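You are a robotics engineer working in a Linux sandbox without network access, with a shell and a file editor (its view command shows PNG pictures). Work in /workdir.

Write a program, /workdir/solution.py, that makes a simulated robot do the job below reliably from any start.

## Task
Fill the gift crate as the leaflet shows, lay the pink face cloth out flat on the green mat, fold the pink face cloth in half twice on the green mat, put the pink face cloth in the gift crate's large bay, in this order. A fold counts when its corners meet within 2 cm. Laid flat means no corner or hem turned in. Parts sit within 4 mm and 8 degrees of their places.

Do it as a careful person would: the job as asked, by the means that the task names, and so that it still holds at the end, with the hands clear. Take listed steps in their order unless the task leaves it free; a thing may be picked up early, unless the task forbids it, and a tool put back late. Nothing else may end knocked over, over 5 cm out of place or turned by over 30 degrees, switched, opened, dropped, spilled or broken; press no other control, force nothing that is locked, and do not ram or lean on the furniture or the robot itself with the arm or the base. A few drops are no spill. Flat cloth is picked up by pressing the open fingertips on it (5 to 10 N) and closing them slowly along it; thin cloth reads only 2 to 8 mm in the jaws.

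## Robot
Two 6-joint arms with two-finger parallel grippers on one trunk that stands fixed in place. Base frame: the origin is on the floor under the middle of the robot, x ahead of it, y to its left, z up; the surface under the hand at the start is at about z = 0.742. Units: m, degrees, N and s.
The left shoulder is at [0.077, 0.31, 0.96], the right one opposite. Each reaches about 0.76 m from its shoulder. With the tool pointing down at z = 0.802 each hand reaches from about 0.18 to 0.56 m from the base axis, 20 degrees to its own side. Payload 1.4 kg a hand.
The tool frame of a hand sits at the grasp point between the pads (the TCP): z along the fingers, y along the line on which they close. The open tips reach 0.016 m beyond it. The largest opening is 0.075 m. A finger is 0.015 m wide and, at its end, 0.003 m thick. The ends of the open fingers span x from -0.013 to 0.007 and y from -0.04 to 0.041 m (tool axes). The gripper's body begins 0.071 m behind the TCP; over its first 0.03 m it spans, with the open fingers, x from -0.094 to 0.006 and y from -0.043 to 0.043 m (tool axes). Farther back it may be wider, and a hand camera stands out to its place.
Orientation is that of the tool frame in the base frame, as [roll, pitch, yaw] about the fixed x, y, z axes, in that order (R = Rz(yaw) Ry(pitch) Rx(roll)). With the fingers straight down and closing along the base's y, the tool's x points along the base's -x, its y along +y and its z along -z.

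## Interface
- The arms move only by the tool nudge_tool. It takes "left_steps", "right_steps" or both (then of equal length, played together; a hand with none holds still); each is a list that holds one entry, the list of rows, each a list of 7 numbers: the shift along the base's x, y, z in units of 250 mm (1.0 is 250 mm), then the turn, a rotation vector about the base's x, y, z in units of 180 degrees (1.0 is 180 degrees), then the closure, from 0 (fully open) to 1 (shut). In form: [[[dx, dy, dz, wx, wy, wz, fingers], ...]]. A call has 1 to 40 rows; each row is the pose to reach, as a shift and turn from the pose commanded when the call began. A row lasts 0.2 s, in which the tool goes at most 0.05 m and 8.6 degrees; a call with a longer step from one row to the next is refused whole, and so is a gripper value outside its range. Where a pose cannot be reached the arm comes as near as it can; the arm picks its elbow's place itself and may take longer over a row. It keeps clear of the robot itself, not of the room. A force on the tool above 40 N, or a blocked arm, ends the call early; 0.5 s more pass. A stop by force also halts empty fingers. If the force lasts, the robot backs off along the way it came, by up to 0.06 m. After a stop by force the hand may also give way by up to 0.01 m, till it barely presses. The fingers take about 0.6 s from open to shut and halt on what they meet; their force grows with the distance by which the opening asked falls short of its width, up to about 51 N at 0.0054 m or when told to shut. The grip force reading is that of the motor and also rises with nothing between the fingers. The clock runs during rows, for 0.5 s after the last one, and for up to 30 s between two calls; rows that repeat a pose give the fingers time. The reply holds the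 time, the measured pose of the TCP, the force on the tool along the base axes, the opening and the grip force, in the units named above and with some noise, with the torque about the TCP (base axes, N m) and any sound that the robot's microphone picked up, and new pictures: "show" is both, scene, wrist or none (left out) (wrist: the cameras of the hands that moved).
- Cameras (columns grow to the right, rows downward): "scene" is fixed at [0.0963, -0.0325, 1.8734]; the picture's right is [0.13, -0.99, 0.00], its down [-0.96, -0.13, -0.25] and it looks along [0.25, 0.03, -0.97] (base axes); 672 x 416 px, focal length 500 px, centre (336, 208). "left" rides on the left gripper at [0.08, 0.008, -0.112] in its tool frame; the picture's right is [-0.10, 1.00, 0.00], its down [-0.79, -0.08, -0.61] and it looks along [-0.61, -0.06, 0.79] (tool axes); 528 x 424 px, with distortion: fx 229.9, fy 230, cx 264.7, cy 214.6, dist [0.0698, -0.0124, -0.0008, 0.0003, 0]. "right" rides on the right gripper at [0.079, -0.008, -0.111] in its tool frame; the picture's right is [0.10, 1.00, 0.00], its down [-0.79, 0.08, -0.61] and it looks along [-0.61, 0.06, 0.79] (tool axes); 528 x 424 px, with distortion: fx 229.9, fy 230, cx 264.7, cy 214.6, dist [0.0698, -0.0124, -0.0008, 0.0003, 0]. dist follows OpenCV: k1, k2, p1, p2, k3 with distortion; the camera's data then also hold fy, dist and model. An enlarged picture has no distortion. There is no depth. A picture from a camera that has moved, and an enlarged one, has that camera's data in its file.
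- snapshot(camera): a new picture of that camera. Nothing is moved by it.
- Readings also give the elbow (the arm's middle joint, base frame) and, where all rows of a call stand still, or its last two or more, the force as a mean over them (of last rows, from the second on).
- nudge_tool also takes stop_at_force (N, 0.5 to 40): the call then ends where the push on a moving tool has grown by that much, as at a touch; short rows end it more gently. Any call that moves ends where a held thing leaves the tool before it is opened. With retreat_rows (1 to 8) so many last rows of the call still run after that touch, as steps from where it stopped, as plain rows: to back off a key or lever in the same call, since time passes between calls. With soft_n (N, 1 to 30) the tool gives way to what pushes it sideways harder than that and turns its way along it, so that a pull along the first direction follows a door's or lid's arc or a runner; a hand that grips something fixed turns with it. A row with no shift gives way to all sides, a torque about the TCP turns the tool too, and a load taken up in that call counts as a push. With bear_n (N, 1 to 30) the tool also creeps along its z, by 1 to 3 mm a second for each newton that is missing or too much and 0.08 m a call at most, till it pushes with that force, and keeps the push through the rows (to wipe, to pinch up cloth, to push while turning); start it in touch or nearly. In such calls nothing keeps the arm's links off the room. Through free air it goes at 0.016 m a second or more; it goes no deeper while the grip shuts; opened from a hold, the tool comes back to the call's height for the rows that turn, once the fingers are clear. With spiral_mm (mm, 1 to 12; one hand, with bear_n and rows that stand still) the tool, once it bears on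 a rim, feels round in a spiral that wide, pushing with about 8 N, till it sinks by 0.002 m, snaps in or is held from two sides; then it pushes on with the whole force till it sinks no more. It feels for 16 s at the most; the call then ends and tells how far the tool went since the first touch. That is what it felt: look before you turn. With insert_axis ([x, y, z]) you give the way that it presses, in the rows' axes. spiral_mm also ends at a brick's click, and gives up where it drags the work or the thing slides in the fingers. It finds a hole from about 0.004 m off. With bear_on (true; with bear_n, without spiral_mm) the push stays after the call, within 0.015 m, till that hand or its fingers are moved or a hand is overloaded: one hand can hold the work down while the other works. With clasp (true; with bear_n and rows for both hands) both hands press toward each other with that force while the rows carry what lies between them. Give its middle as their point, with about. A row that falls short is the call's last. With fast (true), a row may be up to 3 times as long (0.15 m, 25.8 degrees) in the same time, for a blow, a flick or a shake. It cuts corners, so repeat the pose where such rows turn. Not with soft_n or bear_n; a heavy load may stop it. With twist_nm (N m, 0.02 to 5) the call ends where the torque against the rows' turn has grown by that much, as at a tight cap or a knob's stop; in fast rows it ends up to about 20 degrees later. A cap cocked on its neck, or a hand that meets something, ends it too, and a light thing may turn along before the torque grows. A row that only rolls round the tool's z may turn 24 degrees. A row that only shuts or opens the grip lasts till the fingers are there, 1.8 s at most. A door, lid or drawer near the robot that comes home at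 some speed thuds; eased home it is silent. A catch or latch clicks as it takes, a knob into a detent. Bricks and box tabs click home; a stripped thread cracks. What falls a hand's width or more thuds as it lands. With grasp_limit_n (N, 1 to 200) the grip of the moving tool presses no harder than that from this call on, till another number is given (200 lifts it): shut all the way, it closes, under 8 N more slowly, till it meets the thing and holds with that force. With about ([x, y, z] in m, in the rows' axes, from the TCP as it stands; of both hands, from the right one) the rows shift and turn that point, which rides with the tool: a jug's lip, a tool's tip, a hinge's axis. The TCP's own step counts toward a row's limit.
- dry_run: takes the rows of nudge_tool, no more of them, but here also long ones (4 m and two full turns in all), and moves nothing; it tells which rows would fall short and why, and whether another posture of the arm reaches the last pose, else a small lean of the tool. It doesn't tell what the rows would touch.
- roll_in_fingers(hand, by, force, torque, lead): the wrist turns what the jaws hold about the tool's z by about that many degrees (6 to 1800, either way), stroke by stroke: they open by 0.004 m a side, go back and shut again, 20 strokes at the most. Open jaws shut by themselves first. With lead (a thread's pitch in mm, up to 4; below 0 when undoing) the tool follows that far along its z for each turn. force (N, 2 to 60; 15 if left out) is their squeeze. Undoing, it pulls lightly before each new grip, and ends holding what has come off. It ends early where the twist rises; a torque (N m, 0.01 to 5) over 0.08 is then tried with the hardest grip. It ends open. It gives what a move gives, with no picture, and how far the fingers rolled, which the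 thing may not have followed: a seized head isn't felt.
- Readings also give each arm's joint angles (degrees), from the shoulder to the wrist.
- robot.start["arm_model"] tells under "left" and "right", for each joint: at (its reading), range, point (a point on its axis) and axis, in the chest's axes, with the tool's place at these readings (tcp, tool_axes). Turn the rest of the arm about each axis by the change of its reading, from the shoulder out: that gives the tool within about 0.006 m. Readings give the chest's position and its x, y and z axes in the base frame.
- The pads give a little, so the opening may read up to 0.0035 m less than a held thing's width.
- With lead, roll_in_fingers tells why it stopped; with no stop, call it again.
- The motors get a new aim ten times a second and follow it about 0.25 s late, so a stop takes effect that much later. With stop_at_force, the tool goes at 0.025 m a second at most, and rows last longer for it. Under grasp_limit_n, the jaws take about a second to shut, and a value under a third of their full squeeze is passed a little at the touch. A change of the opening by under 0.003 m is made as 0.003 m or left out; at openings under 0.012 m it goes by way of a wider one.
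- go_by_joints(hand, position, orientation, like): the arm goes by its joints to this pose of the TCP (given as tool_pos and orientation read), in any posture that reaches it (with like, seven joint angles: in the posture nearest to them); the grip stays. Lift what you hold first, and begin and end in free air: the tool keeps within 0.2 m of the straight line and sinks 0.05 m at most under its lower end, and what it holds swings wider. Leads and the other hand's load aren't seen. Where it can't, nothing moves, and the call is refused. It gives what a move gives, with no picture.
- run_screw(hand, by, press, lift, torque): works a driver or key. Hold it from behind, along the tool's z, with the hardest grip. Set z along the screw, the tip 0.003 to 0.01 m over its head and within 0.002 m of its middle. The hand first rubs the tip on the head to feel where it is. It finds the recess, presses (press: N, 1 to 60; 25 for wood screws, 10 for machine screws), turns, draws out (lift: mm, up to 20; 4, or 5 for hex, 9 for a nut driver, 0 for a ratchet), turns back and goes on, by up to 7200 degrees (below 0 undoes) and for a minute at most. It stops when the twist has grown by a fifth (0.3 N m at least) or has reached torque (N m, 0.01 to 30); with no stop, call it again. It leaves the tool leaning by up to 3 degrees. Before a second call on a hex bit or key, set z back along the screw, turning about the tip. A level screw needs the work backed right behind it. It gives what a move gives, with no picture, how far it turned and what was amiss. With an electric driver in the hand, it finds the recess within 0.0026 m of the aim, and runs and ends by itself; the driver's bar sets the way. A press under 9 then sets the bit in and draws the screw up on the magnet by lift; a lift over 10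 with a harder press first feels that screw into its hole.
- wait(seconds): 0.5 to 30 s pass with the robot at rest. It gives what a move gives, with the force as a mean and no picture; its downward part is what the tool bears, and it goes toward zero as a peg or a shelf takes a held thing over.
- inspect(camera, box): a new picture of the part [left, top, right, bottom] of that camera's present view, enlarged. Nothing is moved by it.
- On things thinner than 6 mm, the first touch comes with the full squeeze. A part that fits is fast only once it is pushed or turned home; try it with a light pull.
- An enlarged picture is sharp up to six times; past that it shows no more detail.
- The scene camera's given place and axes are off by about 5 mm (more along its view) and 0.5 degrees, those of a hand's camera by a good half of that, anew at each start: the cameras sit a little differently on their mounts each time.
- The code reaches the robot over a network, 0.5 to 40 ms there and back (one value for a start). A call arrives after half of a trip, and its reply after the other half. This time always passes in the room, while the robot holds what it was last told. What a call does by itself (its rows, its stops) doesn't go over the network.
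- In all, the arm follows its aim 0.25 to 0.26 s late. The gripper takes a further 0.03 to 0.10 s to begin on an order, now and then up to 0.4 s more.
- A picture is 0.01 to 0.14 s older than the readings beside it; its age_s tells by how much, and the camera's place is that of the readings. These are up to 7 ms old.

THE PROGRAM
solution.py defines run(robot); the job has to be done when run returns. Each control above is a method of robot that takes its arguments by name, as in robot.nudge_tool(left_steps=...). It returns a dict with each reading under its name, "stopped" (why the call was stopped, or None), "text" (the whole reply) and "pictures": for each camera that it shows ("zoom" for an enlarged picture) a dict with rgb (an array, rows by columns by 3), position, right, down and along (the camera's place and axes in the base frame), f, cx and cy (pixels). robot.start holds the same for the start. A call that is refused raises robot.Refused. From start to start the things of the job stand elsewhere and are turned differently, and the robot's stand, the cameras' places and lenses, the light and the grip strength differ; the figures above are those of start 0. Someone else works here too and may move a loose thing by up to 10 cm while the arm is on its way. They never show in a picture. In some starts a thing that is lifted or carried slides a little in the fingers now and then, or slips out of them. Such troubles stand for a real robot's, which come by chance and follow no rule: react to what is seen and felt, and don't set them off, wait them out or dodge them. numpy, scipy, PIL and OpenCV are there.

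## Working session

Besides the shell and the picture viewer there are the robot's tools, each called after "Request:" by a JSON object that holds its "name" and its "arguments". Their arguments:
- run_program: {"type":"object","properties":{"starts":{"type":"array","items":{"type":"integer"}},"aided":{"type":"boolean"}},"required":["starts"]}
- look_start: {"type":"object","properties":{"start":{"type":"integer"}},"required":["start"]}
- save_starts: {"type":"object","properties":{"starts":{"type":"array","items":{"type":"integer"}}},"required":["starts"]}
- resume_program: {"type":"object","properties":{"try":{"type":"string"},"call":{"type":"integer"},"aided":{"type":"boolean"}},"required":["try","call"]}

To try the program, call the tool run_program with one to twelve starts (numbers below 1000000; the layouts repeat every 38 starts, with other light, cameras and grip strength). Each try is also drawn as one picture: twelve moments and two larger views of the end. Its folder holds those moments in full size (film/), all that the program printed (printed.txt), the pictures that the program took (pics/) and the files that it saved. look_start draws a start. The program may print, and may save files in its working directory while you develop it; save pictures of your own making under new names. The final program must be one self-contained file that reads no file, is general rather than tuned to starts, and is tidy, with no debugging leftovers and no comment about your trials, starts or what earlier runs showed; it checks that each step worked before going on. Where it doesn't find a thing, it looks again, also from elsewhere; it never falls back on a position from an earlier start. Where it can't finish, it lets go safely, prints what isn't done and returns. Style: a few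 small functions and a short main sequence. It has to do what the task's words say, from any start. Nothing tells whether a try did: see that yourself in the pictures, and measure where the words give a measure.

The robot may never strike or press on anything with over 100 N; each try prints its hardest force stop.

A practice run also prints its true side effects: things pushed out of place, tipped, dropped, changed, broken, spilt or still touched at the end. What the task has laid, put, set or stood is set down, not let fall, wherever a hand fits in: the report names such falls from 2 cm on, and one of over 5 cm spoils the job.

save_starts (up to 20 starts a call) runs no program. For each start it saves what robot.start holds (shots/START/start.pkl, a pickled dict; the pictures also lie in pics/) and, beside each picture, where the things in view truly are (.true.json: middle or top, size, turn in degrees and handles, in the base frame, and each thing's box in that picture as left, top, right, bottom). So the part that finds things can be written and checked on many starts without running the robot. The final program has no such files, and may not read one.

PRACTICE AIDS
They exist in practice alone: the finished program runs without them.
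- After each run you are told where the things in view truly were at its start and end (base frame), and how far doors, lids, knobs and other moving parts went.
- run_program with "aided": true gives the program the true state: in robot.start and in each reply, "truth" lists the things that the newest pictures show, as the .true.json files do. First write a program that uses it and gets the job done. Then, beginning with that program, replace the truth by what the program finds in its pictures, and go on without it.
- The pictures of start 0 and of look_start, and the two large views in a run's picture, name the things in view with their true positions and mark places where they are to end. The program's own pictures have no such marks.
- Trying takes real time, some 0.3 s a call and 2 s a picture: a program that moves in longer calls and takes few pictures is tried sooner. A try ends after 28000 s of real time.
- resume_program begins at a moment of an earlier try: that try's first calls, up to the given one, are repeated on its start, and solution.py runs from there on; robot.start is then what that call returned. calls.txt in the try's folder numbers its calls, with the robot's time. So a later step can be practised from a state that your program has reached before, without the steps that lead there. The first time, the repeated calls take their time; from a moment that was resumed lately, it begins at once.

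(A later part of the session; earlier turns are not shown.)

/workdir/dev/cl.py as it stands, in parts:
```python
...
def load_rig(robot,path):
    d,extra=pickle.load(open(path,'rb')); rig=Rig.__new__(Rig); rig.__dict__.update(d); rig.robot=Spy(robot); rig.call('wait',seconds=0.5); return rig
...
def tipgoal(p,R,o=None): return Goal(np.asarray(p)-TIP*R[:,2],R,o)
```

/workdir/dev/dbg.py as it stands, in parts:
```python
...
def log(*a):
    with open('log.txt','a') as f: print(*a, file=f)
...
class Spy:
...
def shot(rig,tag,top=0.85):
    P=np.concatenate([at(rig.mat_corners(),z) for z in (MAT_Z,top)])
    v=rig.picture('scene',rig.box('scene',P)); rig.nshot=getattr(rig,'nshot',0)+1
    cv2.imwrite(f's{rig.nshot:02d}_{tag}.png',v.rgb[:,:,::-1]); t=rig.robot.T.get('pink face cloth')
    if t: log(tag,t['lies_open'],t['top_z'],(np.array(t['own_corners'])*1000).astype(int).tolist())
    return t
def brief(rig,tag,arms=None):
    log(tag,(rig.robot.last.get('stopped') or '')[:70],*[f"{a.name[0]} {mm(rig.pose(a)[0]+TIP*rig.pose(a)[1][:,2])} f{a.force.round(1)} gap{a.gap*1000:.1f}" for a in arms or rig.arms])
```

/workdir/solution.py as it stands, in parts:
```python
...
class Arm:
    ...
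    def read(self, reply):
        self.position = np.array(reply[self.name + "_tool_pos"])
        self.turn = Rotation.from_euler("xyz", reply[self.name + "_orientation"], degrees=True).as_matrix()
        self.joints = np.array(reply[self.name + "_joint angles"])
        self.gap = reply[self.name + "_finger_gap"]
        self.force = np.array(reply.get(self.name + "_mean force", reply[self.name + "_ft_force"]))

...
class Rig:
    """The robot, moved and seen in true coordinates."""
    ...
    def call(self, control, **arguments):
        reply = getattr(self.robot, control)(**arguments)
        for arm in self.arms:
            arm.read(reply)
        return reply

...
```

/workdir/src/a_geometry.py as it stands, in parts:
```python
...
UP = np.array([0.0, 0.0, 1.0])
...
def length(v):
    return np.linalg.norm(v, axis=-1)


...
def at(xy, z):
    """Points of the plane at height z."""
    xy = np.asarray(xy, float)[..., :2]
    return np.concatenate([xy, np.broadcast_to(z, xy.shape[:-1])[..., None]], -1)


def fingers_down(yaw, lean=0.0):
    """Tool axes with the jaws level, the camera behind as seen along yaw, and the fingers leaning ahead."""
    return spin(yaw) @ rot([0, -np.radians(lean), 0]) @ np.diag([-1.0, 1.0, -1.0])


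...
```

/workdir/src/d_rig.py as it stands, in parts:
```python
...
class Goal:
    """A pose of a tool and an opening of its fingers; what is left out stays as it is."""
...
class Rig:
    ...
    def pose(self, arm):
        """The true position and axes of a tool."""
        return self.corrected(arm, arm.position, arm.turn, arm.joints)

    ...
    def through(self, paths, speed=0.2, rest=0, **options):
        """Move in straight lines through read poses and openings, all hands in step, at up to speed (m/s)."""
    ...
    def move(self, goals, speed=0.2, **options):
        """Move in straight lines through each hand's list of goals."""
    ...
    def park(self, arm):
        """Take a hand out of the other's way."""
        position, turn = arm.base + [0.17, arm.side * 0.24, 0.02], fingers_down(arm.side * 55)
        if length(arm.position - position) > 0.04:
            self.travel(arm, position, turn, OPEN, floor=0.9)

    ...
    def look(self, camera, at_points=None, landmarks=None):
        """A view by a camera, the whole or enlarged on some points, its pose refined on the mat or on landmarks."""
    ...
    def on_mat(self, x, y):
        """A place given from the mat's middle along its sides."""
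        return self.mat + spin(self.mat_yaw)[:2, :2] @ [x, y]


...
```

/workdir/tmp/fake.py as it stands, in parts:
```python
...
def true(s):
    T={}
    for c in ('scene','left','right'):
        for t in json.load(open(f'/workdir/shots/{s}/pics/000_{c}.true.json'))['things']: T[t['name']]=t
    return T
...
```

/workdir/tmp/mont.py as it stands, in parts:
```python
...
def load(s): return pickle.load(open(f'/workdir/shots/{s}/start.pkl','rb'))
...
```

```bash
cd /workdir; cat src/d_rig.py
```

```text
# ---------------------------------------------------------------- moving and looking

SAFE_Z = 0.835  # above everything that stands on the table within reach


@dataclass
class Goal:
    """A pose of a tool and an opening of its fingers; what is left out stays as it is."""
    position: np.ndarray = None
    turn: np.ndarray = None
    opening: float = None


def lowest(position, turn):
    """Height of the lowest point of a hand."""
    points = np.r_[np.concatenate(both_fingers(FINGER_EDGE, OPEN)), PALM, [CAMERA]] @ turn.T + position
    return min(points[:-1, 2].min(), points[-1, 2] - 0.022)


def mat_edge(inside, outside):
    return is_green(inside) * is_table(outside)


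def finger_edge(inside, _outside):
    return ramp(length(inside[..., :2] - [-0.03, 0.1]), 0.25, 0.15) * ramp(inside[..., 2], -0.4, -0.7)


class Rig:
    """The robot, moved and seen in true coordinates."""

    def __init__(self, robot):
        self.robot = robot
        self.left, self.right = self.arms = [Arm(name, robot.start) for name in ("left", "right")]
        self.frames = {name: [0, 0, *picture["rgb"].shape[1::-1]] for name, picture in robot.start["pictures"].items()}
        self.whites, self.wide = {}, {}
        self.calibration = Calibration()
        self.mat, self.mat_yaw = None, 0.0

    def other(self, arm):
        return self.right if arm is self.left else self.left

    def call(self, control, **arguments):
        reply = getattr(self.robot, control)(**arguments)
        for arm in self.arms:
            arm.read(reply)
        return reply

    def corrected(self, arm, position, turn, joints):
        twist = self.calibration.twist(Stance.of(arm.name, position, arm, joints))
        true_turn = rot(twist[3:]) @ turn
        return position + twist[:3] + true_turn @ arm.finger_offset, true_turn

    def pose(self, arm):
        """The true position and axes of a tool."""
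        return self.corrected(arm, arm.position, arm.turn, arm.joints)

    def reading(self, arm, position, turn):
        """The pose that is read when the tool truly has this one."""
        read, read_turn = position, turn
        for _ in range(2):
            true, true_turn = self.corrected(arm, read, read_turn, arm.inverse(read, read_turn))
            read, read_turn = read + position - true, turn @ true_turn.T @ read_turn
        return read, read_turn

    def slack(self, arm, position, turn):
        return arm.slack(*self.reading(arm, position, turn))

    def play(self, rows, **options):
        """Send rows of read poses and openings, by hand. Returns why the motion stopped early, or None."""
        origins = {arm: (arm.position, arm.turn) for arm in rows}
        for first in range(0, len(next(iter(rows.values()))), 40):
            steps = {}
            for arm, path in rows.items():
                (position, turn), part = origins[arm], path[first:first + 40]
                steps[arm.name + "_steps"] = [[[*((p - position) / 0.25).tolist(), *(rotvec(t @ turn.T) / np.pi).tolist(),
                                                float(np.clip(1 - o / OPEN, 0, 1))] for p, t, o in part]]
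                origins[arm], arm.opening = part[-1][:2], part[-1][2]
            stopped = self.call("nudge_tool", **steps, **options)["stopped"]
            if stopped:
                return stopped
        return None

    def through(self, paths, speed=0.2, rest=0, **options):
        """Move in straight lines through read poses and openings, all hands in step, at up to speed (m/s)."""
        rows = {arm: [(arm.position, arm.turn, arm.opening)] for arm in paths}
        for stops in zip(*paths.values()):
            legs = {arm: (rows[arm][-1], stop[0] - rows[arm][-1][0], rotvec(stop[1] @ rows[arm][-1][1].T), stop[2])
                    for arm, stop in zip(paths, stops)}
            count = int(np.ceil(max(max(length(shift) / (0.2 * speed), length(turn) / min(0.14, speed), 1e-3)
                                    for _, shift, turn, _ in legs.values())))
            for arm, ((position, axes, opening), shift, turn, wanted) in legs.items():
                rows[arm] += [(position + t * shift, rot(t * turn) @ axes, opening + t * (wanted - opening))
                              for t in np.arange(1, count + 1) / count]
        return self.play({arm: path[1:] + path[-1:] * rest for arm, path in rows.items()}, **options)

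    def move(self, goals, speed=0.2, **options):
        """Move in straight lines through each hand's list of goals."""
        paths = {}
        for arm, wanted in goals.items():
            (position, turn), opening, paths[arm] = self.pose(arm), arm.opening, []
            for goal in wanted:
                position = position if goal.position is None else np.asarray(goal.position, float)
                turn = turn if goal.turn is None else goal.turn
                opening = opening if goal.opening is None else goal.opening
                paths[arm].append((*self.reading(arm, position, turn), opening))
        return self.through(paths, speed, **options)

    def go(self, arm, position=None, turn=None, opening=None, speed=0.2, **options):
        return self.move({arm: [Goal(position, turn, opening)]}, speed, **options)

    def shift(self, arm, by, speed=0.1, **options):
        return self.through({arm: [(arm.position + by, arm.turn, arm.opening)]}, speed, **options)

    def settle(self, goals, within=0.0015, speed=0.1):
        """Go to a pose with each hand, and again while friction leaves one short of it."""
        for _ in range(3):
            stopped = self.move({arm: [goal] for arm, goal in goals.items()}, speed)
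            if stopped or all(length(self.pose(arm)[0] - goal.position) < within for arm, goal in goals.items()):
                return stopped
        return None

    def fingers(self, arm, opening, rows=2, **options):
        steps = [(arm.position, arm.turn, arm.opening + (opening - arm.opening) * (i + 1) / rows) for i in range(rows)]
        return self.play({arm: steps + steps[-1:]}, **options)

    def travel(self, arm, position, turn, opening=None, floor=SAFE_Z, speed=0.22):
        """Go by the joints, with the hand above floor between the two ends."""
        opening = arm.opening if opening is None else opening
        end = self.reading(arm, np.asarray(position, float), turn)
        ends = [(p + UP * max(floor - lowest(p, t), 0), t) for p, t in ((arm.position, arm.turn), end)]
        first, last = (arm.inverse(*pose) for pose in ends)
        path = [(*ends[0], arm.opening)] if ends[0][0][2] > arm.position[2] + 0.003 else []
        for t in np.linspace(0, 1, int(abs(last - first).max() / 14) + 2)[1:-1]:
            p, axes, _ = arm.forward(first + t * (last - first))
            path.append((p + UP * max(floor - lowest(p, axes), 0), axes, opening))
        if ends[1][0][2] > end[0][2] + 0.003:
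            path.append((*ends[1], opening))
        return self.through({arm: path + [(*end, opening)]}, speed)

    def park(self, arm):
        """Take a hand out of the other's way."""
        position, turn = arm.base + [0.17, arm.side * 0.24, 0.02], fingers_down(arm.side * 55)
        if length(arm.position - position) > 0.04:
            self.travel(arm, position, turn, OPEN, floor=0.9)

    def picture(self, camera, box):
        """A picture with the camera's pose as it is read."""
        data = self.robot.inspect(camera=camera, box=[int(round(b)) for b in box])["pictures"]["zoom"]
        view = View(data["rgb"].astype(np.float32), np.array(data["position"]),
                    np.stack([data["right"], data["down"], data["along"]], 1), data["f"],
                    np.array([data["cx"], data["cy"]]), hidden=np.zeros(data["rgb"].shape[:2], np.uint8))
        if box == self.frames[camera]:
            self.whites[camera] = table_white(view.rgb, self.whites.get(camera))
            self.wide[camera] = view.f, view.centre
        view.white = self.whites[camera]
        return view

    def look(self, camera, at_points=None, landmarks=None):
        """A view by a camera, the whole or enlarged on some points, its pose refined on the mat or on landmarks."""
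        arm = next((arm for arm in self.arms if arm.name == camera), None)
        if arm is not None:
            self.call("wait", seconds=0.5)
        pivot = arm.position if arm else np.array([0.1, 0.0, 1.8])
        stance = Stance.of(camera, pivot, arm, arm.joints) if arm else Stance.of(camera, pivot)
        box = self.frames[camera] if at_points is None else self.box(camera, at_points)
        view = self.picture(camera, box)
        if arm is not None:
            self.study_fingers(arm, view)
        if self.mat is not None:
            edges, judge = landmarks or (polyline(at(self.mat_corners(), MAT_Z), 70), mat_edge)
            twist = self.calibration.twist(stance)
            fit = fit_outline(view.shifted(twist, pivot), lambda x: pixel_pairs(view.shifted(twist + x, pivot), edges),
                              self.calibration.doubt(stance), judge)
            self.last_fit = fit
            if fit.met.sum() >= 15 and fit.share > 0.25:
                self.calibration.learn(stance, fit.x, fit.information)
        view.doubt = self.calibration.doubt(stance)
        return view.shifted(self.calibration.twist(stance), pivot)

    def box(self, camera, points):
        """The part of a camera's picture in which these points lie."""
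        arm = next((arm for arm in self.arms if arm.name == camera), None)
        if arm is None:
            position, axes = self.scene_pose
        else:
            position, turn = self.pose(arm)
            position = position + turn @ (arm.mount[0] - arm.finger_offset)
            axes = turn @ arm.mount[1]
        pixels = View(None, position, axes, *self.wide[camera]).project(points)
        size = np.array(self.frames[camera][2:])
        half = np.minimum((np.ptp(pixels, axis=0) / 2 + 6).clip(size / 12), size / 2)
        middle = np.clip((pixels.max(0) + pixels.min(0)) / 2, half, size - half)
        return [*(middle - half), *(middle + half)]

    def study_fingers(self, arm, view):
        """Mask the hand in its own camera's picture, and measure where the open fingers are."""
        def in_view(points):
            return view.project(arm.position + (points + arm.finger_offset) @ arm.turn.T)

        if len(arm.finger_fits) < 5 and arm.gap > OPEN - 0.001:
            one, two = both_fingers(FINGER_EDGE, OPEN)
            edges = np.r_[polyline(one, 7, False), polyline(two[::-1], 7, False)]
            fit = fit_outline(view, lambda x: pixel_pairs(view, placed(edges, arm.position + arm.turn @ x, arm.turn)),
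                              np.eye(3) * 0.003 ** 2, finger_edge)
            if fit.met.sum() > 0.6 * len(edges):
                arm.finger_fits.append((fit.x, fit.information))
        for piece in (*both_fingers(np.r_[FINGER_EDGE, FINGER_BASE], arm.gap), PALM):
            cv2.fillConvexPoly(view.hidden, cv2.convexHull(in_view(piece).clip(-9000, 9000).astype(np.int32)), 1)
        view.hidden = cv2.dilate(view.hidden, np.ones((2 * int(view.f / 100) + 1,) * 2))

    def mat_corners(self):
        return rectangle(MAT_SIZE, self.mat, self.mat_yaw)

    def on_mat(self, x, y):
        """A place given from the mat's middle along its sides."""
        return self.mat + spin(self.mat_yaw)[:2, :2] @ [x, y]


def grid(centre, half, step):
    """Points of a level square grid: rows go along y and columns along x."""
    ticks = np.arange(-half, half + step / 2, step)
    return np.stack(np.meshgrid(ticks, ticks), -1) + centre[:2]


def from_above(view, points, z):
    """The tints that a view shows at points of a level plane, and whether it shows them."""
    pixels = view.project(at(points, z))
    return view.tint(view.sample(view.rgb, pixels)), view.shows(pixels)


def find_mat(rig):
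    """Find the green mat, by the fixed camera and the hands' cameras."""
    points, step = grid(np.array([0.45, 0.0]), 0.7, 0.005), 0.005
    for attempt in range(3):
        evidence = np.zeros(points.shape[:2], np.float32)
        for camera, trust in (("scene", 1.0), ("left", 0.2), ("right", 0.2)):
            view = rig.look(camera)
            colours, seen = from_above(view, points, MAT_Z)
            evidence += trust * seen * (is_green(colours) - is_table(colours))
            if camera == "scene":
                rig.scene_pose = view.position, view.axes
        found = []
        for yaw in np.arange(-30, 30.1, 1.5):
            shape = (abs(grid(np.zeros(2), 0.28, step) @ spin(yaw)[:2, :2]) <= MAT_SIZE / 2).all(-1)
            score = cv2.GaussianBlur(cv2.filter2D(evidence, -1, np.float32(shape / shape.sum())), (0, 0), 1)
            found.append((score.max() - 1e-4 * abs(yaw), yaw, np.unravel_index(score.argmax(), score.shape)))
        score, yaw, cell = max(found)
        if score > (0.45 if attempt == 0 else 0.2):
            rig.mat, rig.mat_yaw = points[cell], yaw
            return
        for arm in rig.arms:
            rig.travel(arm, arm.base + [0.22, arm.side * (0.2 - 0.3 * attempt), 0.03], fingers_down(arm.side * 15 * (1 - 3 * attempt)))
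    raise Trouble("the green mat was not found")


def clear_of_room(rig, position, turn):
    """Whether a hand above the mat keeps off the robot's stand and the leaflets that lean behind the mat."""
    points = np.r_[PALM, [CAMERA * 1.2, [0, 0, TIP], [-0.11, 0, -0.2]]] @ turn.T + position
    ahead = (points[:, :2] - rig.mat) @ heading(rig.mat_yaw)
    at_stand = (points[:, 0] < 0.185) & (abs(points[:, 1]) < 0.45) & (points[:, 2] < 0.91)
    return not at_stand.any() and (ahead < 0.19 + 0.35 * (points[:, 2] - TABLE_Z)).all() and points[:, 0].min() > 0.1


def viewpoints(rig, arm, points, distances=(0.26, 0.32, 0.38, 0.44, 0.5, 0.56)):
    """Poses from which a hand's camera shows these points past its fingers, best first, each with its yaw."""
    middle, found = points.mean(0), []
    for yaw, lean, distance in itertools.product(arm.outward(middle) + np.arange(-105, 106, 15), (-12, 0, 12, 24, 36), distances):
        turn = fingers_down(yaw, lean)
        axes = turn @ arm.mount[1]
        sight = axes @ unit(np.array([0, -0.46, 1]))
        eye = middle - distance * sight
        position = eye - turn @ arm.mount[0]
        if arm.slack(position, turn) < 7 or lowest(position, turn) < SAFE_Z or not clear_of_room(rig, position, turn):
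            continue
        local = (points - eye) @ axes
        u, v = local[:, :2].T / local[:, 2]
        margin = np.minimum(np.minimum(1.05 - abs(u), v + 0.88), np.clip(0.8 * (abs(u) - 0.35), 0, 0.5) - 0.12 - v)
        over_stand = points[:, 0] + (eye[0] - points[:, 0]) * (0.89 - points[:, 2]) / (eye[2] - points[:, 2]) - 0.17
        missed = np.minimum(np.minimum(margin, 3 * over_stand), 0).mean()
        effort = abs(arm.inverse(position, turn) - arm.joints).max() / 400
        found.append((30 * missed - distance - sight[2] - effort, yaw, position, turn))
    return [pose[1:] for pose in sorted(found, key=lambda pose: -pose[0])]


def tour(rig, arm, points, count, apart=40, **options):
    """Take a hand's camera to places, some degrees apart, from which it sees these points."""
    used = []
    for yaw, position, turn in viewpoints(rig, arm, points, **options):
        if len(used) < count and all(abs(wrap(yaw - old)) >= apart for old in used):
            used.append(yaw)
            rig.travel(arm, position, turn)
            yield
```

```bash
cd /workdir; cat dev/dbg.py dev/cl.py dev/e4.py mk.sh
```

```text
# ---- DEV helpers
import pickle, os
np.set_printoptions(precision=4, suppress=True, linewidth=200)
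def log(*a):
    with open('log.txt','a') as f: print(*a, file=f)
def mm(v): return (np.asarray(v)*1000).round(1).tolist()
def truth(r,name):
    for t in r.get('truth',[]):
        if t['name']==name: return t
class Spy:
    def __init__(s,robot): s.r=robot; s.start=robot.start; s.Refused=robot.Refused; s.n=0; s.last=robot.start; s.T={}; s.note(robot.start); s.clock=0
    def note(s,r):
        for t in r.get('truth',[]): s.T[t['name']]=t
    def __getattr__(s,k):
        def f(**kw):
            s.n+=1; r=getattr(s.r,k)(**kw); s.last=r; s.note(r); s.clock=r.get('clock',s.clock); return r
        return f
def save_state(rig,name,*extra):
    rb=rig.robot; rig.robot=None; pickle.dump(({k:v for k,v in rig.__dict__.items()},extra),open(f'{name}.pkl','wb')); rig.robot=rb; log('STATE',name,'call',rb.n)
def shot(rig,tag,top=0.85):
    P=np.concatenate([at(rig.mat_corners(),z) for z in (MAT_Z,top)])
    v=rig.picture('scene',rig.box('scene',P)); rig.nshot=getattr(rig,'nshot',0)+1
    cv2.imwrite(f's{rig.nshot:02d}_{tag}.png',v.rgb[:,:,::-1]); t=rig.robot.T.get('pink face cloth')
    if t: log(tag,t['lies_open'],t['top_z'],(np.array(t['own_corners'])*1000).astype(int).tolist())
    return t
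def brief(rig,tag,arms=None):
    log(tag,(rig.robot.last.get('stopped') or '')[:70],*[f"{a.name[0]} {mm(rig.pose(a)[0]+TIP*rig.pose(a)[1][:,2])} f{a.force.round(1)} gap{a.gap*1000:.1f}" for a in arms or rig.arms])
def start_rig(robot):
    rig=Rig(Spy(robot)); find_mat(rig)
    b=rig.robot.T["gift crate's large bay"]['top']; rig.off=rig.mat-(np.array(b[:2])+[-0.019,0.325])
    rig.look('scene')
    for arm in rig.arms:
        rig.park(rig.other(arm))
        for _ in tour(rig,arm,at(rig.mat_corners(),MAT_Z),3):
            rig.look(arm.name); f=rig.last_fit; log(arm.name,f.met.sum(),round(f.share,2),mm(f.x[:3]),np.degrees(f.x[3:]).round(1),mm(arm.finger_offset))
    return rig
def load_rig(robot,path):
    d,extra=pickle.load(open(path,'rb')); rig=Rig.__new__(Rig); rig.__dict__.update(d); rig.robot=Spy(robot); rig.call('wait',seconds=0.5); return rig
def corners(rig,tag,top=0.85): return np.array(shot(rig,tag,top)['own_corners'])+np.r_[rig.off,0]
def press_close(rig,arms,force=7,rows=8,mode='bear'):
    for a in arms:
        rig.shift(a,-0.03*UP,stop_at_force=4); brief(rig,' touch',[a])
        still=[(a.position,a.turn,a.opening)]
        close=[(a.position,a.turn,a.opening*(1-(i+1)/rows)) for i in range(rows)]
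        if mode=='bear': rig.play({a:still*3+close},bear_n=force)
        elif mode=='axis': rig.play({a:still*3+close},bear_n=force,insert_axis=[0,0,-1])
        else: rig.play({a:[(p-mode*UP,t,o) for p,t,o in still*2+close+close[-1:]]})
        brief(rig,' shut',[a])
def pinch(rig,T,gap=0.05,**kw):
    for a,(xy,R) in T.items(): rig.travel(a,at(xy,0.81)-TIP*R[:,2],R,gap,floor=0.81)
    rig.settle({a:Goal(at(xy,0.756)-TIP*R[:,2],R) for a,(xy,R) in T.items()},0.003); brief(rig,' near',list(T))
    press_close(rig,list(T),**kw)
def tipgoal(p,R,o=None): return Goal(np.asarray(p)-TIP*R[:,2],R,o)
def run(robot):
    rig=start_rig(robot); L,R=rig.arms; save_state(rig,'cal')
    c=corners(rig,'start')[:,:2]; mid=c.mean(0)
    RL,RR=fingers_down(-15,30),fingers_down(0,20)
    rig.park(R)
    try: pinch(rig,{R:(c[2]+0.032*unit(mid-c[2]),RR),L:(c[3]+0.032*unit(mid-c[3]),RL)},mode='axis')
    except Exception as e: print(e); return
    rig.look('left'); rig.look('right')
    rig.move({a:[Goal(rig.pose(a)[0]+0.08*UP)] for a in rig.arms},0.1); brief(rig,'lift')
    T=fingers_down(0,35)
    def both(pts,w): return {a:[tipgoal(at(rig.on_mat(x,a.side*w/2),z),T) for x,z in pts] for a in rig.arms}
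    rig.move(both([(0.08,1.0)],0.19),0.15); brief(rig,'up'); shot(rig,'up',1.05); save_state(rig,'up')
#!/bin/bash
cd /workdir; cat src/*.py > solution.py; for f in "$@"; do cat dev/$f.py >> solution.py; done; python3 -m py_compile solution.py
```

```bash
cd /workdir
python3 - <<'E'
s=open('dev/dbg.py').read()
s=s.replace('''def save_state(rig,name,*extra):
    rb=rig.robot; rig.robot=None; pickle.dump(({k:v for k,v in rig.__dict__.items()},extra),open(f'{name}.pkl','wb')); rig.robot=rb; log('STATE',name,'call',rb.n)
''','''class _P(pickle.Pickler):
    def persistent_id(s,o):
        if isinstance(o,type) and globals().get(o.__name__) is o and o.__module__==Rig.__module__: return o.__name__
        if isinstance(o,Spy): return 'None'
class _U(pickle.Unpickler):
    def persistent_load(s,k): return globals().get(k)
def dump(o,path):
    with open(path,'wb') as f: _P(f).dump(o)
def undump(path):
    with open(path,'rb') as f: return _U(f).load()
def save_state(rig,name,*extra):
    dump((rig,extra),f'{name}.pkl'); log('STATE',name,'call',rig.robot.n)
''')
open('dev/dbg.py','w').write(s)
s=open('dev/cl.py').read()
s=s.replace('''d,extra=pickle.load(open(path,'rb')); rig=Rig.__new__(Rig); rig.__dict__.update(d); rig.robot=Spy(robot); rig.call('wait',seconds=0.5); return rig''',
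'''rig,extra=undump(path); rig.robot=Spy(robot); rig.call('wait',seconds=0.5); return rig''')
open('dev/cl.py','w').write(s)
E
./mk.sh dbg cl e4; cat tmp/fake.py; python3 - <<'E'
import runpy
g=runpy.run_path('/workdir/solution.py')
exec(open('/workdir/tmp/fake.py').read(),{'__name__':'x'}) if 0 else None
import pickle
st=pickle.load(open('/workdir/shots/0/start.pkl','rb'))
class R: start=st; Refused=Exception
rig=g['Rig'](g['Spy'](R()))
g['dump']((rig,),'/tmp/x.pkl'); print(g['undump']('/tmp/x.pkl'))
E
```

```text
import glob,json
for f in sorted(glob.glob('/workdir/src/[a-d]_*.py')): exec(open(f).read())
import pickle
class Fake:
    def __init__(s,n): s.start=pickle.load(open(f'/workdir/shots/{n}/start.pkl','rb'))
    def wait(s,**k): return s.start
    def inspect(s,camera,box):
        c=dict(s.start['pictures'][camera])
        if 'dist' in c: c['rgb']=cv2.undistort(c['rgb'],np.array([[c['f'],0,c['cx']],[0,c['fy'],c['cy']],[0,0,1]]),c['dist'])
        return {'pictures':{'zoom':c}}
def true(s):
    T={}
    for c in ('scene','left','right'):
        for t in json.load(open(f'/workdir/shots/{s}/pics/000_{c}.true.json'))['things']: T[t['name']]=t
    return T
if __name__=='__main__':
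  for s in range(38):
    mat=np.array(true(s)["gift crate's large bay"]['top'][:2])+[-0.019,0.325]
    rig=Rig(Fake(s))
    try: find_mat(rig); rig.look('scene'); print(s,((rig.mat-mat)*1000).round(),rig.mat_yaw,rig.last_fit.met.sum(),end=' | ')
    except AttributeError as e: print(s,'needs more',end=' | ')
(<<run_path>.Rig object at 0x7fe3aa758cd0>,)
```

Request:
{"name": "run_program", "arguments": {"starts": [5], "aided": true}}

```text
start 5: the program ran to its end; ended at 73 s after 42 calls; force stops 0; side effects: face cloth is still touched; picture: runs/010_start5/film.png
truly, at the start (base frame, m): soap dish middle [0.307, 0.153, 0.753], turned -20.0 degrees; round soap middle [0.422, 0.217, 0.752], turned 49.0 degrees; bath oil vial middle [0.338, 0.242, 0.776], turned 86.0 degrees; salt jar middle [0.566, 0.221, 0.773], turned 124.0 degrees; pink face cloth middle [0.436, -0.08, 0.763], its own corners [[0.425, -0.007, 0.746], [0.382, -0.103, 0.745], [0.491, -0.207, 0.745], [0.482, 0.011, 0.747]], 34% lying open; green mat top [0.433, -0.075, 0.742], turned 90.0 degrees; gift crate's large bay top [0.452, -0.4, 0.745], turned 90.0 degrees; green cap middle [0.311, 0.309, 0.753], turned -90.0 degrees; yellow cap middle [0.353, 0.309, 0.753], turned -90.0 degrees; pink cap middle [0.394, 0.309, 0.753], turned -90.0 degrees; pink cap middle [0.311, 0.35, 0.753], turned -90.0 degrees; yellow cap middle [0.353, 0.35, 0.753], turned -90.0 degrees; green cap middle [0.394, 0.35, 0.753], turned -90.0 degrees; cap tray middle [0.353, 0.35, 0.744], turned -90.0 degrees; yellow cap middle [0.311, 0.392, 0.753], turned -90.0 degrees; green cap middle [0.353, 0.392, 0.753], turned -90.0 degrees
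truly, at the end (base frame, m): soap dish middle [0.307, 0.153, 0.753], turned -20.0 degrees; round soap middle [0.422, 0.217, 0.752], turned 49.0 degrees; bath oil vial middle [0.338, 0.242, 0.776], turned 86.0 degrees; pink face cloth middle [0.505, -0.061, 0.904], its own corners [[0.448, 0.075, 0.809], [0.474, -0.169, 0.772], [0.518, -0.178, 0.989], [0.517, 0.027, 0.995]], 23% lying open; green mat top [0.433, -0.075, 0.742], turned 90.0 degrees; gift crate's large bay top [0.452, -0.4, 0.745], turned 90.0 degrees; gift leaflet middle [0.786, -0.026, 0.873], turned -86.0 degrees; gift crate middle [0.408, -0.4, 0.756], turned -90.0 degrees; pink cap middle [0.394, 0.309, 0.753], turned -90.0 degrees; display sign middle [0.508, 0.35, 0.78], turned -90.0 degrees; yellow cap middle [0.353, 0.309, 0.753], turned -90.0 degrees; sign rest middle [0.508, 0.35, 0.749], turned -90.0 degrees; green cap middle [0.311, 0.309, 0.753], turned -90.0 degrees; green cap middle [0.394, 0.35, 0.753], turned -90.0 degrees; yellow cap middle [0.353, 0.35, 0.753], turned -90.0 degrees
truly, parts that move: brown soap box left front ear turns from 90 (shut) to 0 (open) degrees: 0 at the start, 0 to 0 on the way, 0 at the end; brown soap box left side turns from 90 (shut) to 0 (open) degrees: 0 at the start, 0 to 0 on the way, 0 at the end; brown soap box inner wall turns from 90 (shut) to 0 (open) degrees: 0 at the start, 0 to 0 on the way, 0 at the end; brown soap box front wall turns from 90 (shut) to 0 (open) degrees: -0 at the start, -0 to -0 on the way, -0 at the end; brown soap box left back ear turns from 90 (shut) to 0 (open) degrees: 0 at the start, 0 to 0 on the way, 0 at the end; brown soap box wall top turns from 90 (shut) to 0 (open) degrees: 0 at the start, 0 to 0 on the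 way, 0 at the end
[ WARN:0@46.383] global loadsave.cpp:1063 imwrite_ Unsupported depth image for selected encoder is fallbacked to CV_8U.
```

```bash
cd /workdir; cat runs/010_start5/log.txt; cat runs/010_start5/calls.txt | cut -c1-160 | tail -25; ls runs/010_start5 runs/010_start5/pics; cat tmp/show.sh tmp/grid.py
```

```text
left 211 1.0 [0.4, -16.2, -2.9] [1.3 0.  0.9] [2.1, -3.7, -3.1]
left 214 1.0 [-3.5, 0.3, 0.3] [-0.4 -2.   0.3] [2.2, -3.8, -3.1]
left 173 0.93 [0.5, 1.8, -1.7] [ 0.1 -0.7  0.2] [2.2, -3.7, -3.2]
right 197 0.92 [-1.2, -5.6, 3.7] [-0.6 -4.3  4.6] [-0.4, -0.5, 3.6]
right 203 0.93 [0.3, -1.8, -3.9] [-1.7  1.6  1.6] [-0.4, -0.6, 3.5]
right 205 1.0 [-3.0, -4.7, -4.0] [-0.4  0.3  0.2] [-0.6, -0.6, 3.5]
STATE cal call 26
start 0.34 0.802 [[425, -7, 746], [382, -103, 745], [491, -207, 745], [482, 11, 747]]
 near  r [470.7, -182.1, 755.7] f[0.2 0.2 1.3] gap49.6 l [461.4, -24.0, 758.0] f[-0.2 -0.1  1.1] gap49.9
 touch stopped in row 2 (right hand): the force on the tool changed by as muc r [473.9, -180.4, 743.9] f[2.6 0.5 3.9] gap49.6
 shut  r [479.9, -176.9, 742.6] f[-1.3  0.3  8.8] gap2.9
 touch stopped in row 2 (left hand): the force on the tool changed by as much l [466.7, -28.3, 745.1] f[ 2.1 -1.8  0.8] gap49.9
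 shut  l [473.4, -36.6, 742.9] f[-2.2  1.   8.3] gap6.5
lift  l [466.4, -26.7, 812.5] f[-0.7 -0.1 -2. ] gap6.1 r [482.4, -178.5, 824.1] f[ 1.1  0.3 -2.2] gap2.9
up  l [507.5, 12.6, 1005.3] f[-4.3  3.4 -3.1] gap6.1 r [504.6, -173.3, 1000.0] f[-0.2 -0.2 -2.8] gap2.7
up 0.23 1.024 [[448, 75, 809], [474, -169, 772], [518, -178, 989], [517, 27, 995]]
STATE up call 42
18 25.9 s nudge_tool
19 26.9 s wait
20 26.9 s inspect
21 29.1 s nudge_tool
22 30.1 s wait
23 30.1 s inspect
24 32.9 s nudge_tool
25 33.9 s wait
26 33.9 s inspect
27 34.0 s inspect
28 38.1 s nudge_tool
29 41.4 s nudge_tool
30 46.0 s nudge_tool
31 47.1 s nudge_tool
32 48.6 s nudge_tool
33 57.1 s nudge_tool
34 58.7 s nudge_tool
35 67.7 s nudge_tool
36 68.7 s wait
37 68.7 s inspect
38 69.7 s wait
39 69.7 s inspect
40 71.2 s nudge_tool
41 73.3 s nudge_tool
42 73.3 s inspect
runs/010_start5:
cal.pkl
calls.txt
film
film.png
log.txt
pics
printed.txt
s01_start.png
s02_up.png
solution.py
up.pkl

runs/010_start5/pics:
000_left.json
000_left.png
000_right.json
000_right.png
000_scene.json
000_scene.png
001_zoom.json
001_zoom.png
003_zoom.json
003_zoom.png
005_zoom.json
005_zoom.png
006_zoom.json
006_zoom.png
011_zoom.json
011_zoom.png
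015_zoom.json
015_zoom.png
018_zoom.json
018_zoom.png
024_zoom.json
024_zoom.png
027_zoom.json
027_zoom.png
031_zoom.json
031_zoom.png
032_zoom.json
032_zoom.png
046_zoom.json
046_zoom.png
048_zoom.json
048_zoom.png
052_zoom.json
052_zoom.png
#!/bin/bash
# usage: show.sh cols scale glob
d=$(ls -d /workdir/runs/*|tail -1); c=$1; s=$2; shift; shift; cd $d; python3 /workdir/tmp/grid.py $c $s $(eval ls "$@")
import cv2,sys,numpy as np
def grid(ims,cols,out,scale=1.0):
    h=max(i.shape[0] for i in ims); w=max(i.shape[1] for i in ims)
    ims=[cv2.copyMakeBorder(i if i.ndim==3 else cv2.cvtColor(i,cv2.COLOR_GRAY2BGR),0,h-i.shape[0],0,w-i.shape[1],0) for i in ims]
    while len(ims)%cols: ims.append(np.zeros_like(ims[0]))
    g=np.vstack([np.hstack(ims[i:i+cols]) for i in range(0,len(ims),cols)])
    if scale!=1: g=cv2.resize(g,None,fx=scale,fy=scale,interpolation=cv2.INTER_AREA)
    cv2.imwrite(out,g)
if __name__=='__main__':
    cols=int(sys.argv[1]); sc=float(sys.argv[2]); ims=[]
    for f in sys.argv[3:]:
        im=cv2.imread(f); cv2.putText(im,f.split('/')[-1][:-4],(3,18),0,0.6,(0,255,255),2); ims.append(im)
    grid(ims,cols,'/workdir/tmp/a.png',sc)
```

View /workdir/runs/010_start5/film.png

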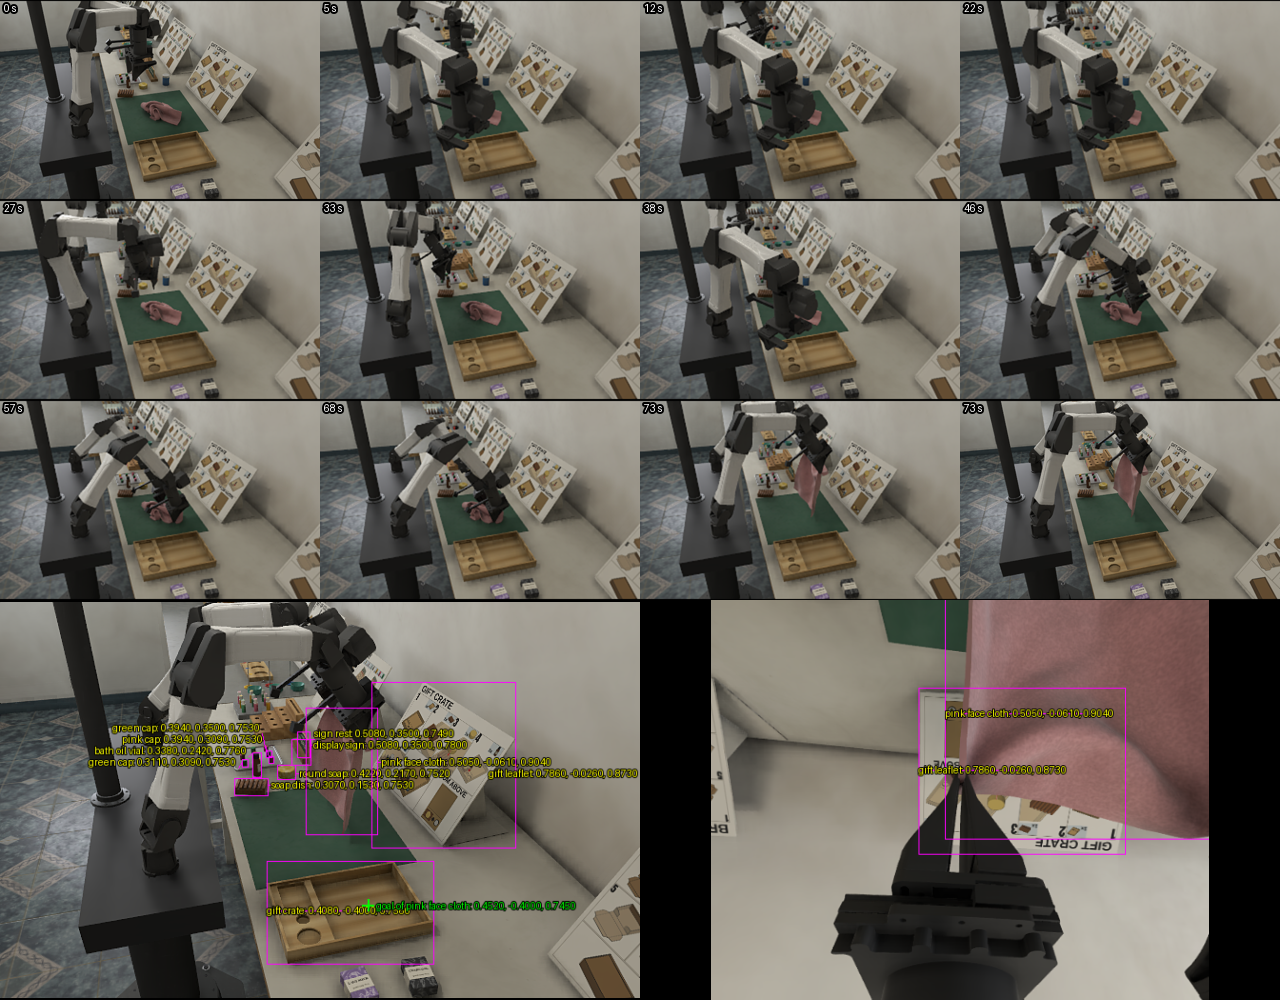

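```bash
cd /workdir; tmp/show.sh 2 1 's0*.png pics/046_zoom.png pics/048_zoom.png'
```

```text
(no output)
```

View /workdir/tmp/a.png

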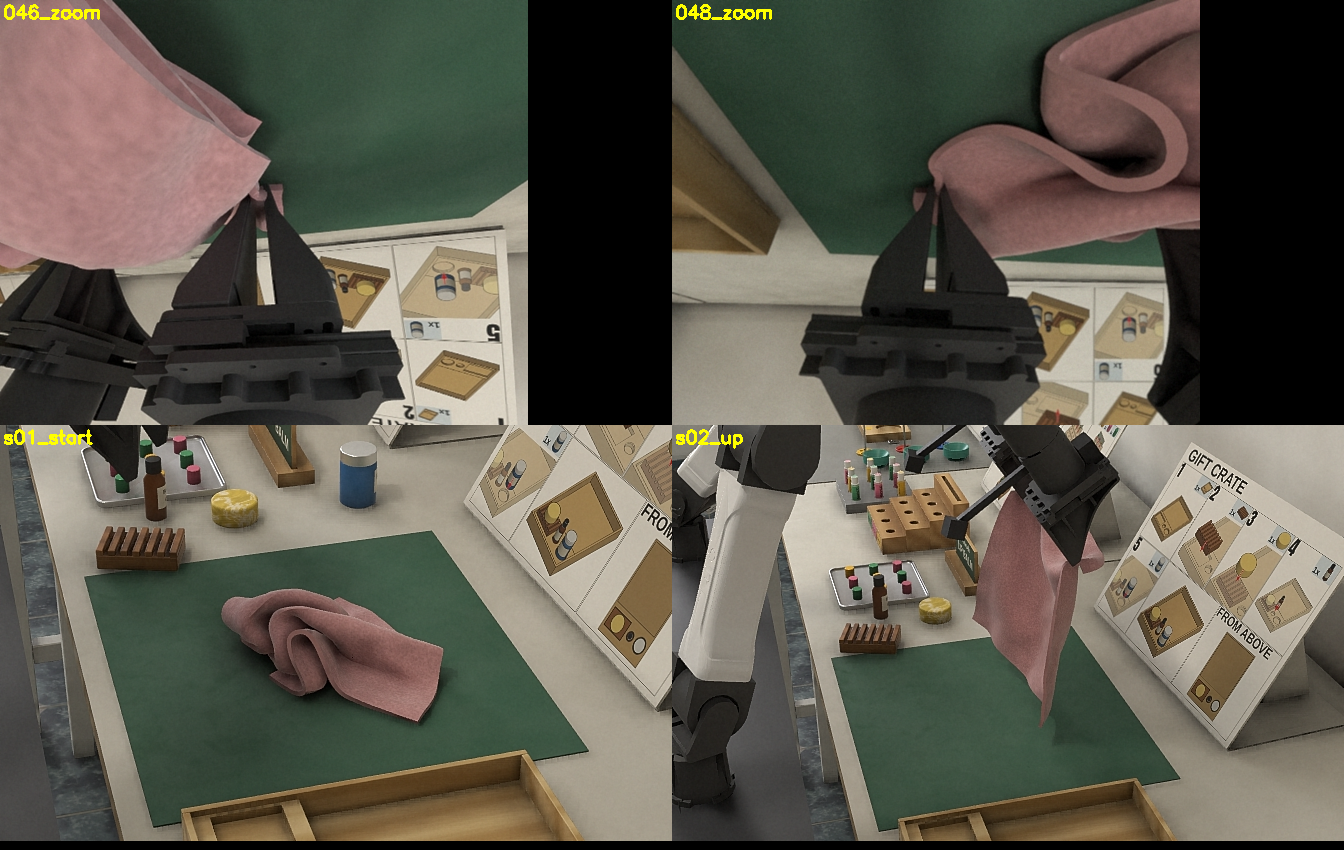

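```bash
cd /workdir; cat > tmp/t.py <<'E'
__name__='x'; exec(open('/workdir/tmp/fake.py').read())
rows=[]
for s in range(38):
    T=true(s); mat=np.array(T["gift crate's large bay"]['top'][:2])+[-0.019,0.325]
    c=T.get('pink face cloth'); 
    oc=(np.array(c['own_corners'])[:,:2]-mat) if c else np.zeros((4,2))
    rows.append((length(mat-[.06,.3]),s,mat,oc,np.array(c['own_corners'])[:,2] if c else 0))
for d,s,mat,oc,z in sorted(rows,key=lambda r:r[0]):
    print(s,(mat*1000).astype(int),'dL %.2f dR %.2f'%(d,length(mat-[.06,-.3])),(oc*1000).astype(int).tolist(),(z*1000).astype(int))
E
python3 tmp/t.py
```

```text
13 [332  75] dL 0.35 dR 0.46 [[13, 134], [-44, 52], [33, -75], [76, 135]] [751 745 745 747]
1 [383 125] dL 0.37 dR 0.53 [[14, 127], [-28, 35], [62, -76], [79, 132]] [748 745 745 747]
6 [383 125] dL 0.37 dR 0.53 [[48, 106], [-19, 42], [54, -101], [85, 114]] [748 745 745 746]
15 [383  75] dL 0.39 dR 0.49 [[66, 72], [14, -10], [92, -131], [136, 74]] [748 745 745 747]
16 [383  75] dL 0.39 dR 0.49 [[56, 147], [1, 64], [90, -53], [123, 151]] [745 745 745 747]
18 [383  75] dL 0.39 dR 0.49 [[-5, 91], [-27, -8], [99, -82], [62, 123]] [746 745 745 746]
9 [383  25] dL 0.42 dR 0.46 [[38, 23], [-21, -55], [64, -176], [118, 26]] [745 745 745 746]
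25 [383  25] dL 0.42 dR 0.46 [[67, 97], [6, 14], [93, -104], [142, 97]] [745 745 745 746]
10 [332 -24] dL 0.42 dR 0.39 [[22, 95], [-40, 31], [47, -107], [91, 111]] [746 745 745 749]
27 [332 -24] dL 0.42 dR 0.39 [[0, 91], [-71, 33], [-8, -116], [59, 85]] [746 745 745 748]
29 [332 -24] dL 0.42 dR 0.39 [[-23, 23], [-46, -81], [82, -168], [41, 45]] [746 745 745 747]
4 [383 -24] dL 0.46 dR 0.42 [[-15, 90], [-44, -9], [69, -105], [44, 111]] [751 745 745 747]
7 [383 -24] dL 0.46 dR 0.42 [[12, 143], [-47, 75], [25, -69], [57, 142]] [748 745 745 747]
12 [383 -24] dL 0.46 dR 0.42 [[-12, 95], [-72, 20], [4, -115], [33, 103]] [745 745 745 745]
21 [383 -24] dL 0.46 dR 0.42 [[-7, 89], [-43, -14], [71, -114], [57, 102]] [751 745 745 747]
24 [433  25] dL 0.46 dR 0.49 [[59, 64], [3, -27], [94, -142], [130, 64]] [745 745 745 746]
28 [433  25] dL 0.46 dR 0.49 [[-26, 115], [-50, 15], [72, -66], [43, 141]] [746 745 745 746]
35 [332 -75] dL 0.46 dR 0.35 [[-14, 75], [-50, -21], [66, -117], [42, 100]] [745 745 745 747]
2 [433 -24] dL 0.49 dR 0.46 [[0, 19], [-66, -46], [7, -182], [55, 29]] [749 745 745 746]
14 [433 -24] dL 0.49 dR 0.46 [[4, 104], [-37, 7], [68, -99], [65, 118]] [748 745 745 747]
32 [433 -24] dL 0.49 dR 0.46 [[18, 51], [-26, -41], [65, -158], [100, 50]] [749 745 745 746]
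34 [433 -24] dL 0.49 dR 0.46 [[61, 16], [10, -72], [99, -190], [137, 14]] [749 745 745 747]
11 [383 -75] dL 0.49 dR 0.39 [[-3, 93], [-32, -11], [93, -110], [65, 103]] [751 745 745 749]
36 [383 -75] dL 0.49 dR 0.39 [[36, 106], [-21, 34], [63, -96], [114, 117]] [745 745 745 747]
37 [383 -75] dL 0.49 dR 0.39 [[10, 63], [-60, 1], [13, -142], [42, 66]] [747 745 745 746]
23 [ 332 -125] dL 0.51 dR 0.32 [[2, 112], [-30, 10], [86, -90], [66, 127]] [751 745 745 749]
0 [433 -75] dL 0.53 dR 0.44 [[25, 41], [-32, -39], [44, -166], [98, 41]] [746 745 745 746]
5 [433 -75] dL 0.53 dR 0.44 [[-8, 68], [-50, -27], [57, -131], [48, 86]] [746 745 745 747]
20 [433 -75] dL 0.53 dR 0.44 [[19, 83], [-57, 27], [-4, -130], [78, 70]] [748 745 745 746]
22 [433 -75] dL 0.53 dR 0.44 [[-63, 92], [-75, -7], [52, -83], [6, 124]] [747 745 745 746]
8 [483 -24] dL 0.53 dR 0.50 [[-14, 53], [-78, -8], [0, -154], [80, 48]] [748 745 745 749]
3 [ 383 -125] dL 0.53 dR 0.37 [[8, 61], [-29, -35], [78, -142], [86, 74]] [746 745 745 746]
30 [ 383 -125] dL 0.53 dR 0.37 [[9, 61], [-32, -32], [71, -141], [71, 74]] [749 745 745 747]
31 [ 383 -125] dL 0.53 dR 0.37 [[28, 117], [-28, 37], [64, -100], [91, 131]] [745 745 745 746]
17 [483 -75] dL 0.57 dR 0.48 [[-7, 97], [-31, -3], [95, -92], [45, 124]] [745 745 745 746]
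19 [ 433 -125] dL 0.57 dR 0.41 [[9, 36], [-42, -39], [51, -177], [71, 39]] [745 745 745 747]
26 [ 433 -125] dL 0.57 dR 0.41 [[-31, 51], [-66, -49], [43, -148], [31, 70]] [745 745 745 747]
33 [ 383 -274] dL 0.66 dR 0.32 [[-2, 131], [-29, 27], [88, -65], [61, 151]] [751 745 745 747]
```

```bash
cd /workdir; python3 - <<'E'
s=open('dev/dbg.py').read()
s=s.replace("v.rgb[:,:,::-1]); t=","v.rgb[:,:,::-1].astype(np.uint8)); t=")
s=s.replace("    if t: log(tag,t['lies_open'],t['top_z'],(np.array(t['own_corners'])*1000).astype(int).tolist())",
"    if t: log(tag,t['lies_open'],t['top_z'],(np.array(t['own_corners'])*1000).astype(int).tolist(),{k:v for k,v in t.items() if k not in ('name','lies_open','top_z','own_corners','box','middle','size','kind')} if rig.__dict__.pop('full',0) else '')")
open('dev/dbg.py','w').write(s)
E
cat > dev/e5.py <<'E'
def run(robot):
    rig=load_rig(robot,'/workdir/runs/010_start5/up.pkl'); L,R=rig.arms
    def both(pts,w,lean): return {a:[tipgoal(at(rig.on_mat(x,a.side*w/2),z),fingers_down(0,l)) for (x,z),l in zip(pts,lean)] for a in rig.arms}
    rig.move(both([(-0.13,1.01)],0.195,[25]),0.12); brief(rig,'back'); shot(rig,'back',1.05)
    rig.move(both([(-0.08,0.955),(-0.0,0.87)],0.195,[25,25]),0.08); brief(rig,'half'); shot(rig,'half',1.05)
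    rig.move(both([(0.08,0.78),(0.10,0.755)],0.195,[25,25]),0.08); brief(rig,'down'); shot(rig,'down',0.85)
    rig.through({a:[(a.position,a.turn,0.03)] for a in rig.arms},rest=2)
    rig.move({a:[Goal(rig.pose(a)[0]+0.08*UP)] for a in rig.arms},0.1); brief(rig,'lift')
    rig.look('left'); rig.look('right')
    rig.park(R); rig.full=1; shot(rig,'flat'); save_state(rig,'flat')
E
./mk.sh dbg cl e5
```

```text
(no output)
```

Request:
{"name": "resume_program", "arguments": {"try": "010_start5", "call": 42, "aided": true}}

```text
start 5: the program ran to its end; ended at 92 s after 15 calls; force stops 0; side effects: none; picture: runs/011_start5/film.png
truly, at the start (base frame, m): soap dish middle [0.307, 0.153, 0.753], turned -20.0 degrees; round soap middle [0.422, 0.217, 0.752], turned 49.0 degrees; bath oil vial middle [0.338, 0.242, 0.776], turned 86.0 degrees; salt jar middle [0.566, 0.221, 0.773], turned 124.0 degrees; pink face cloth middle [0.436, -0.08, 0.763], its own corners [[0.425, -0.007, 0.746], [0.382, -0.103, 0.745], [0.491, -0.207, 0.745], [0.482, 0.011, 0.747]], 34% lying open; green mat top [0.433, -0.075, 0.742], turned 90.0 degrees; gift crate's large bay top [0.452, -0.4, 0.745], turned 90.0 degrees; green cap middle [0.311, 0.309, 0.753], turned -90.0 degrees; yellow cap middle [0.353, 0.309, 0.753], turned -90.0 degrees; pink cap middle [0.394, 0.309, 0.753], turned -90.0 degrees; pink cap middle [0.311, 0.35, 0.753], turned -90.0 degrees; yellow cap middle [0.353, 0.35, 0.753], turned -90.0 degrees; green cap middle [0.394, 0.35, 0.753], turned -90.0 degrees; cap tray middle [0.353, 0.35, 0.744], turned -90.0 degrees; yellow cap middle [0.311, 0.392, 0.753], turned -90.0 degrees; green cap middle [0.353, 0.392, 0.753], turned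 -90.0 degrees
truly, at the end (base frame, m): soap dish middle [0.307, 0.153, 0.753], turned -20.0 degrees; round soap middle [0.422, 0.217, 0.752], turned 49.0 degrees; bath oil vial middle [0.338, 0.242, 0.776], turned 86.0 degrees; salt jar middle [0.566, 0.221, 0.773], turned 124.0 degrees; pink face cloth middle [0.445, -0.06, 0.745], its own corners [[0.32, 0.084, 0.746], [0.31, -0.183, 0.745], [0.568, -0.199, 0.745], [0.581, 0.064, 0.747]], 100% lying open; gift crate's large bay top [0.452, -0.4, 0.745], turned 90.0 degrees; gift leaflet middle [0.786, -0.026, 0.873], turned -86.0 degrees; lavender soap middle [0.368, -0.595, 0.752], turned -86.0 degrees; brown soap box left front ear middle [0.322, -0.709, 0.741], turned to 0.0 degrees (shut 90.0, open 0.0); gift crate middle [0.408, -0.4, 0.756], turned -90.0 degrees; pink cap middle [0.394, 0.309, 0.753], turned -90.0 degrees; display sign middle [0.508, 0.35, 0.78], turned -90.0 degrees; charcoal soap middle [0.478, -0.6, 0.752], turned -95.0 degrees; brown soap box left side middle [0.417, -0.709, 0.741], turned to 0.0 degrees (shut 90.0, open 0.0); sign rest middle [0.508, 0.35, 0.749], turned -90.0 degrees; yellow cap middle [0.353, 0.309, 0.753], turned -90.0 degrees
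truly, parts that move: brown soap box left front ear turns from 90 (shut) to 0 (open) degrees: 0 at the start, 0 to 0 on the way, 0 at the end; brown soap box left side turns from 90 (shut) to 0 (open) degrees: 0 at the start, 0 to 0 on the way, 0 at the end
```

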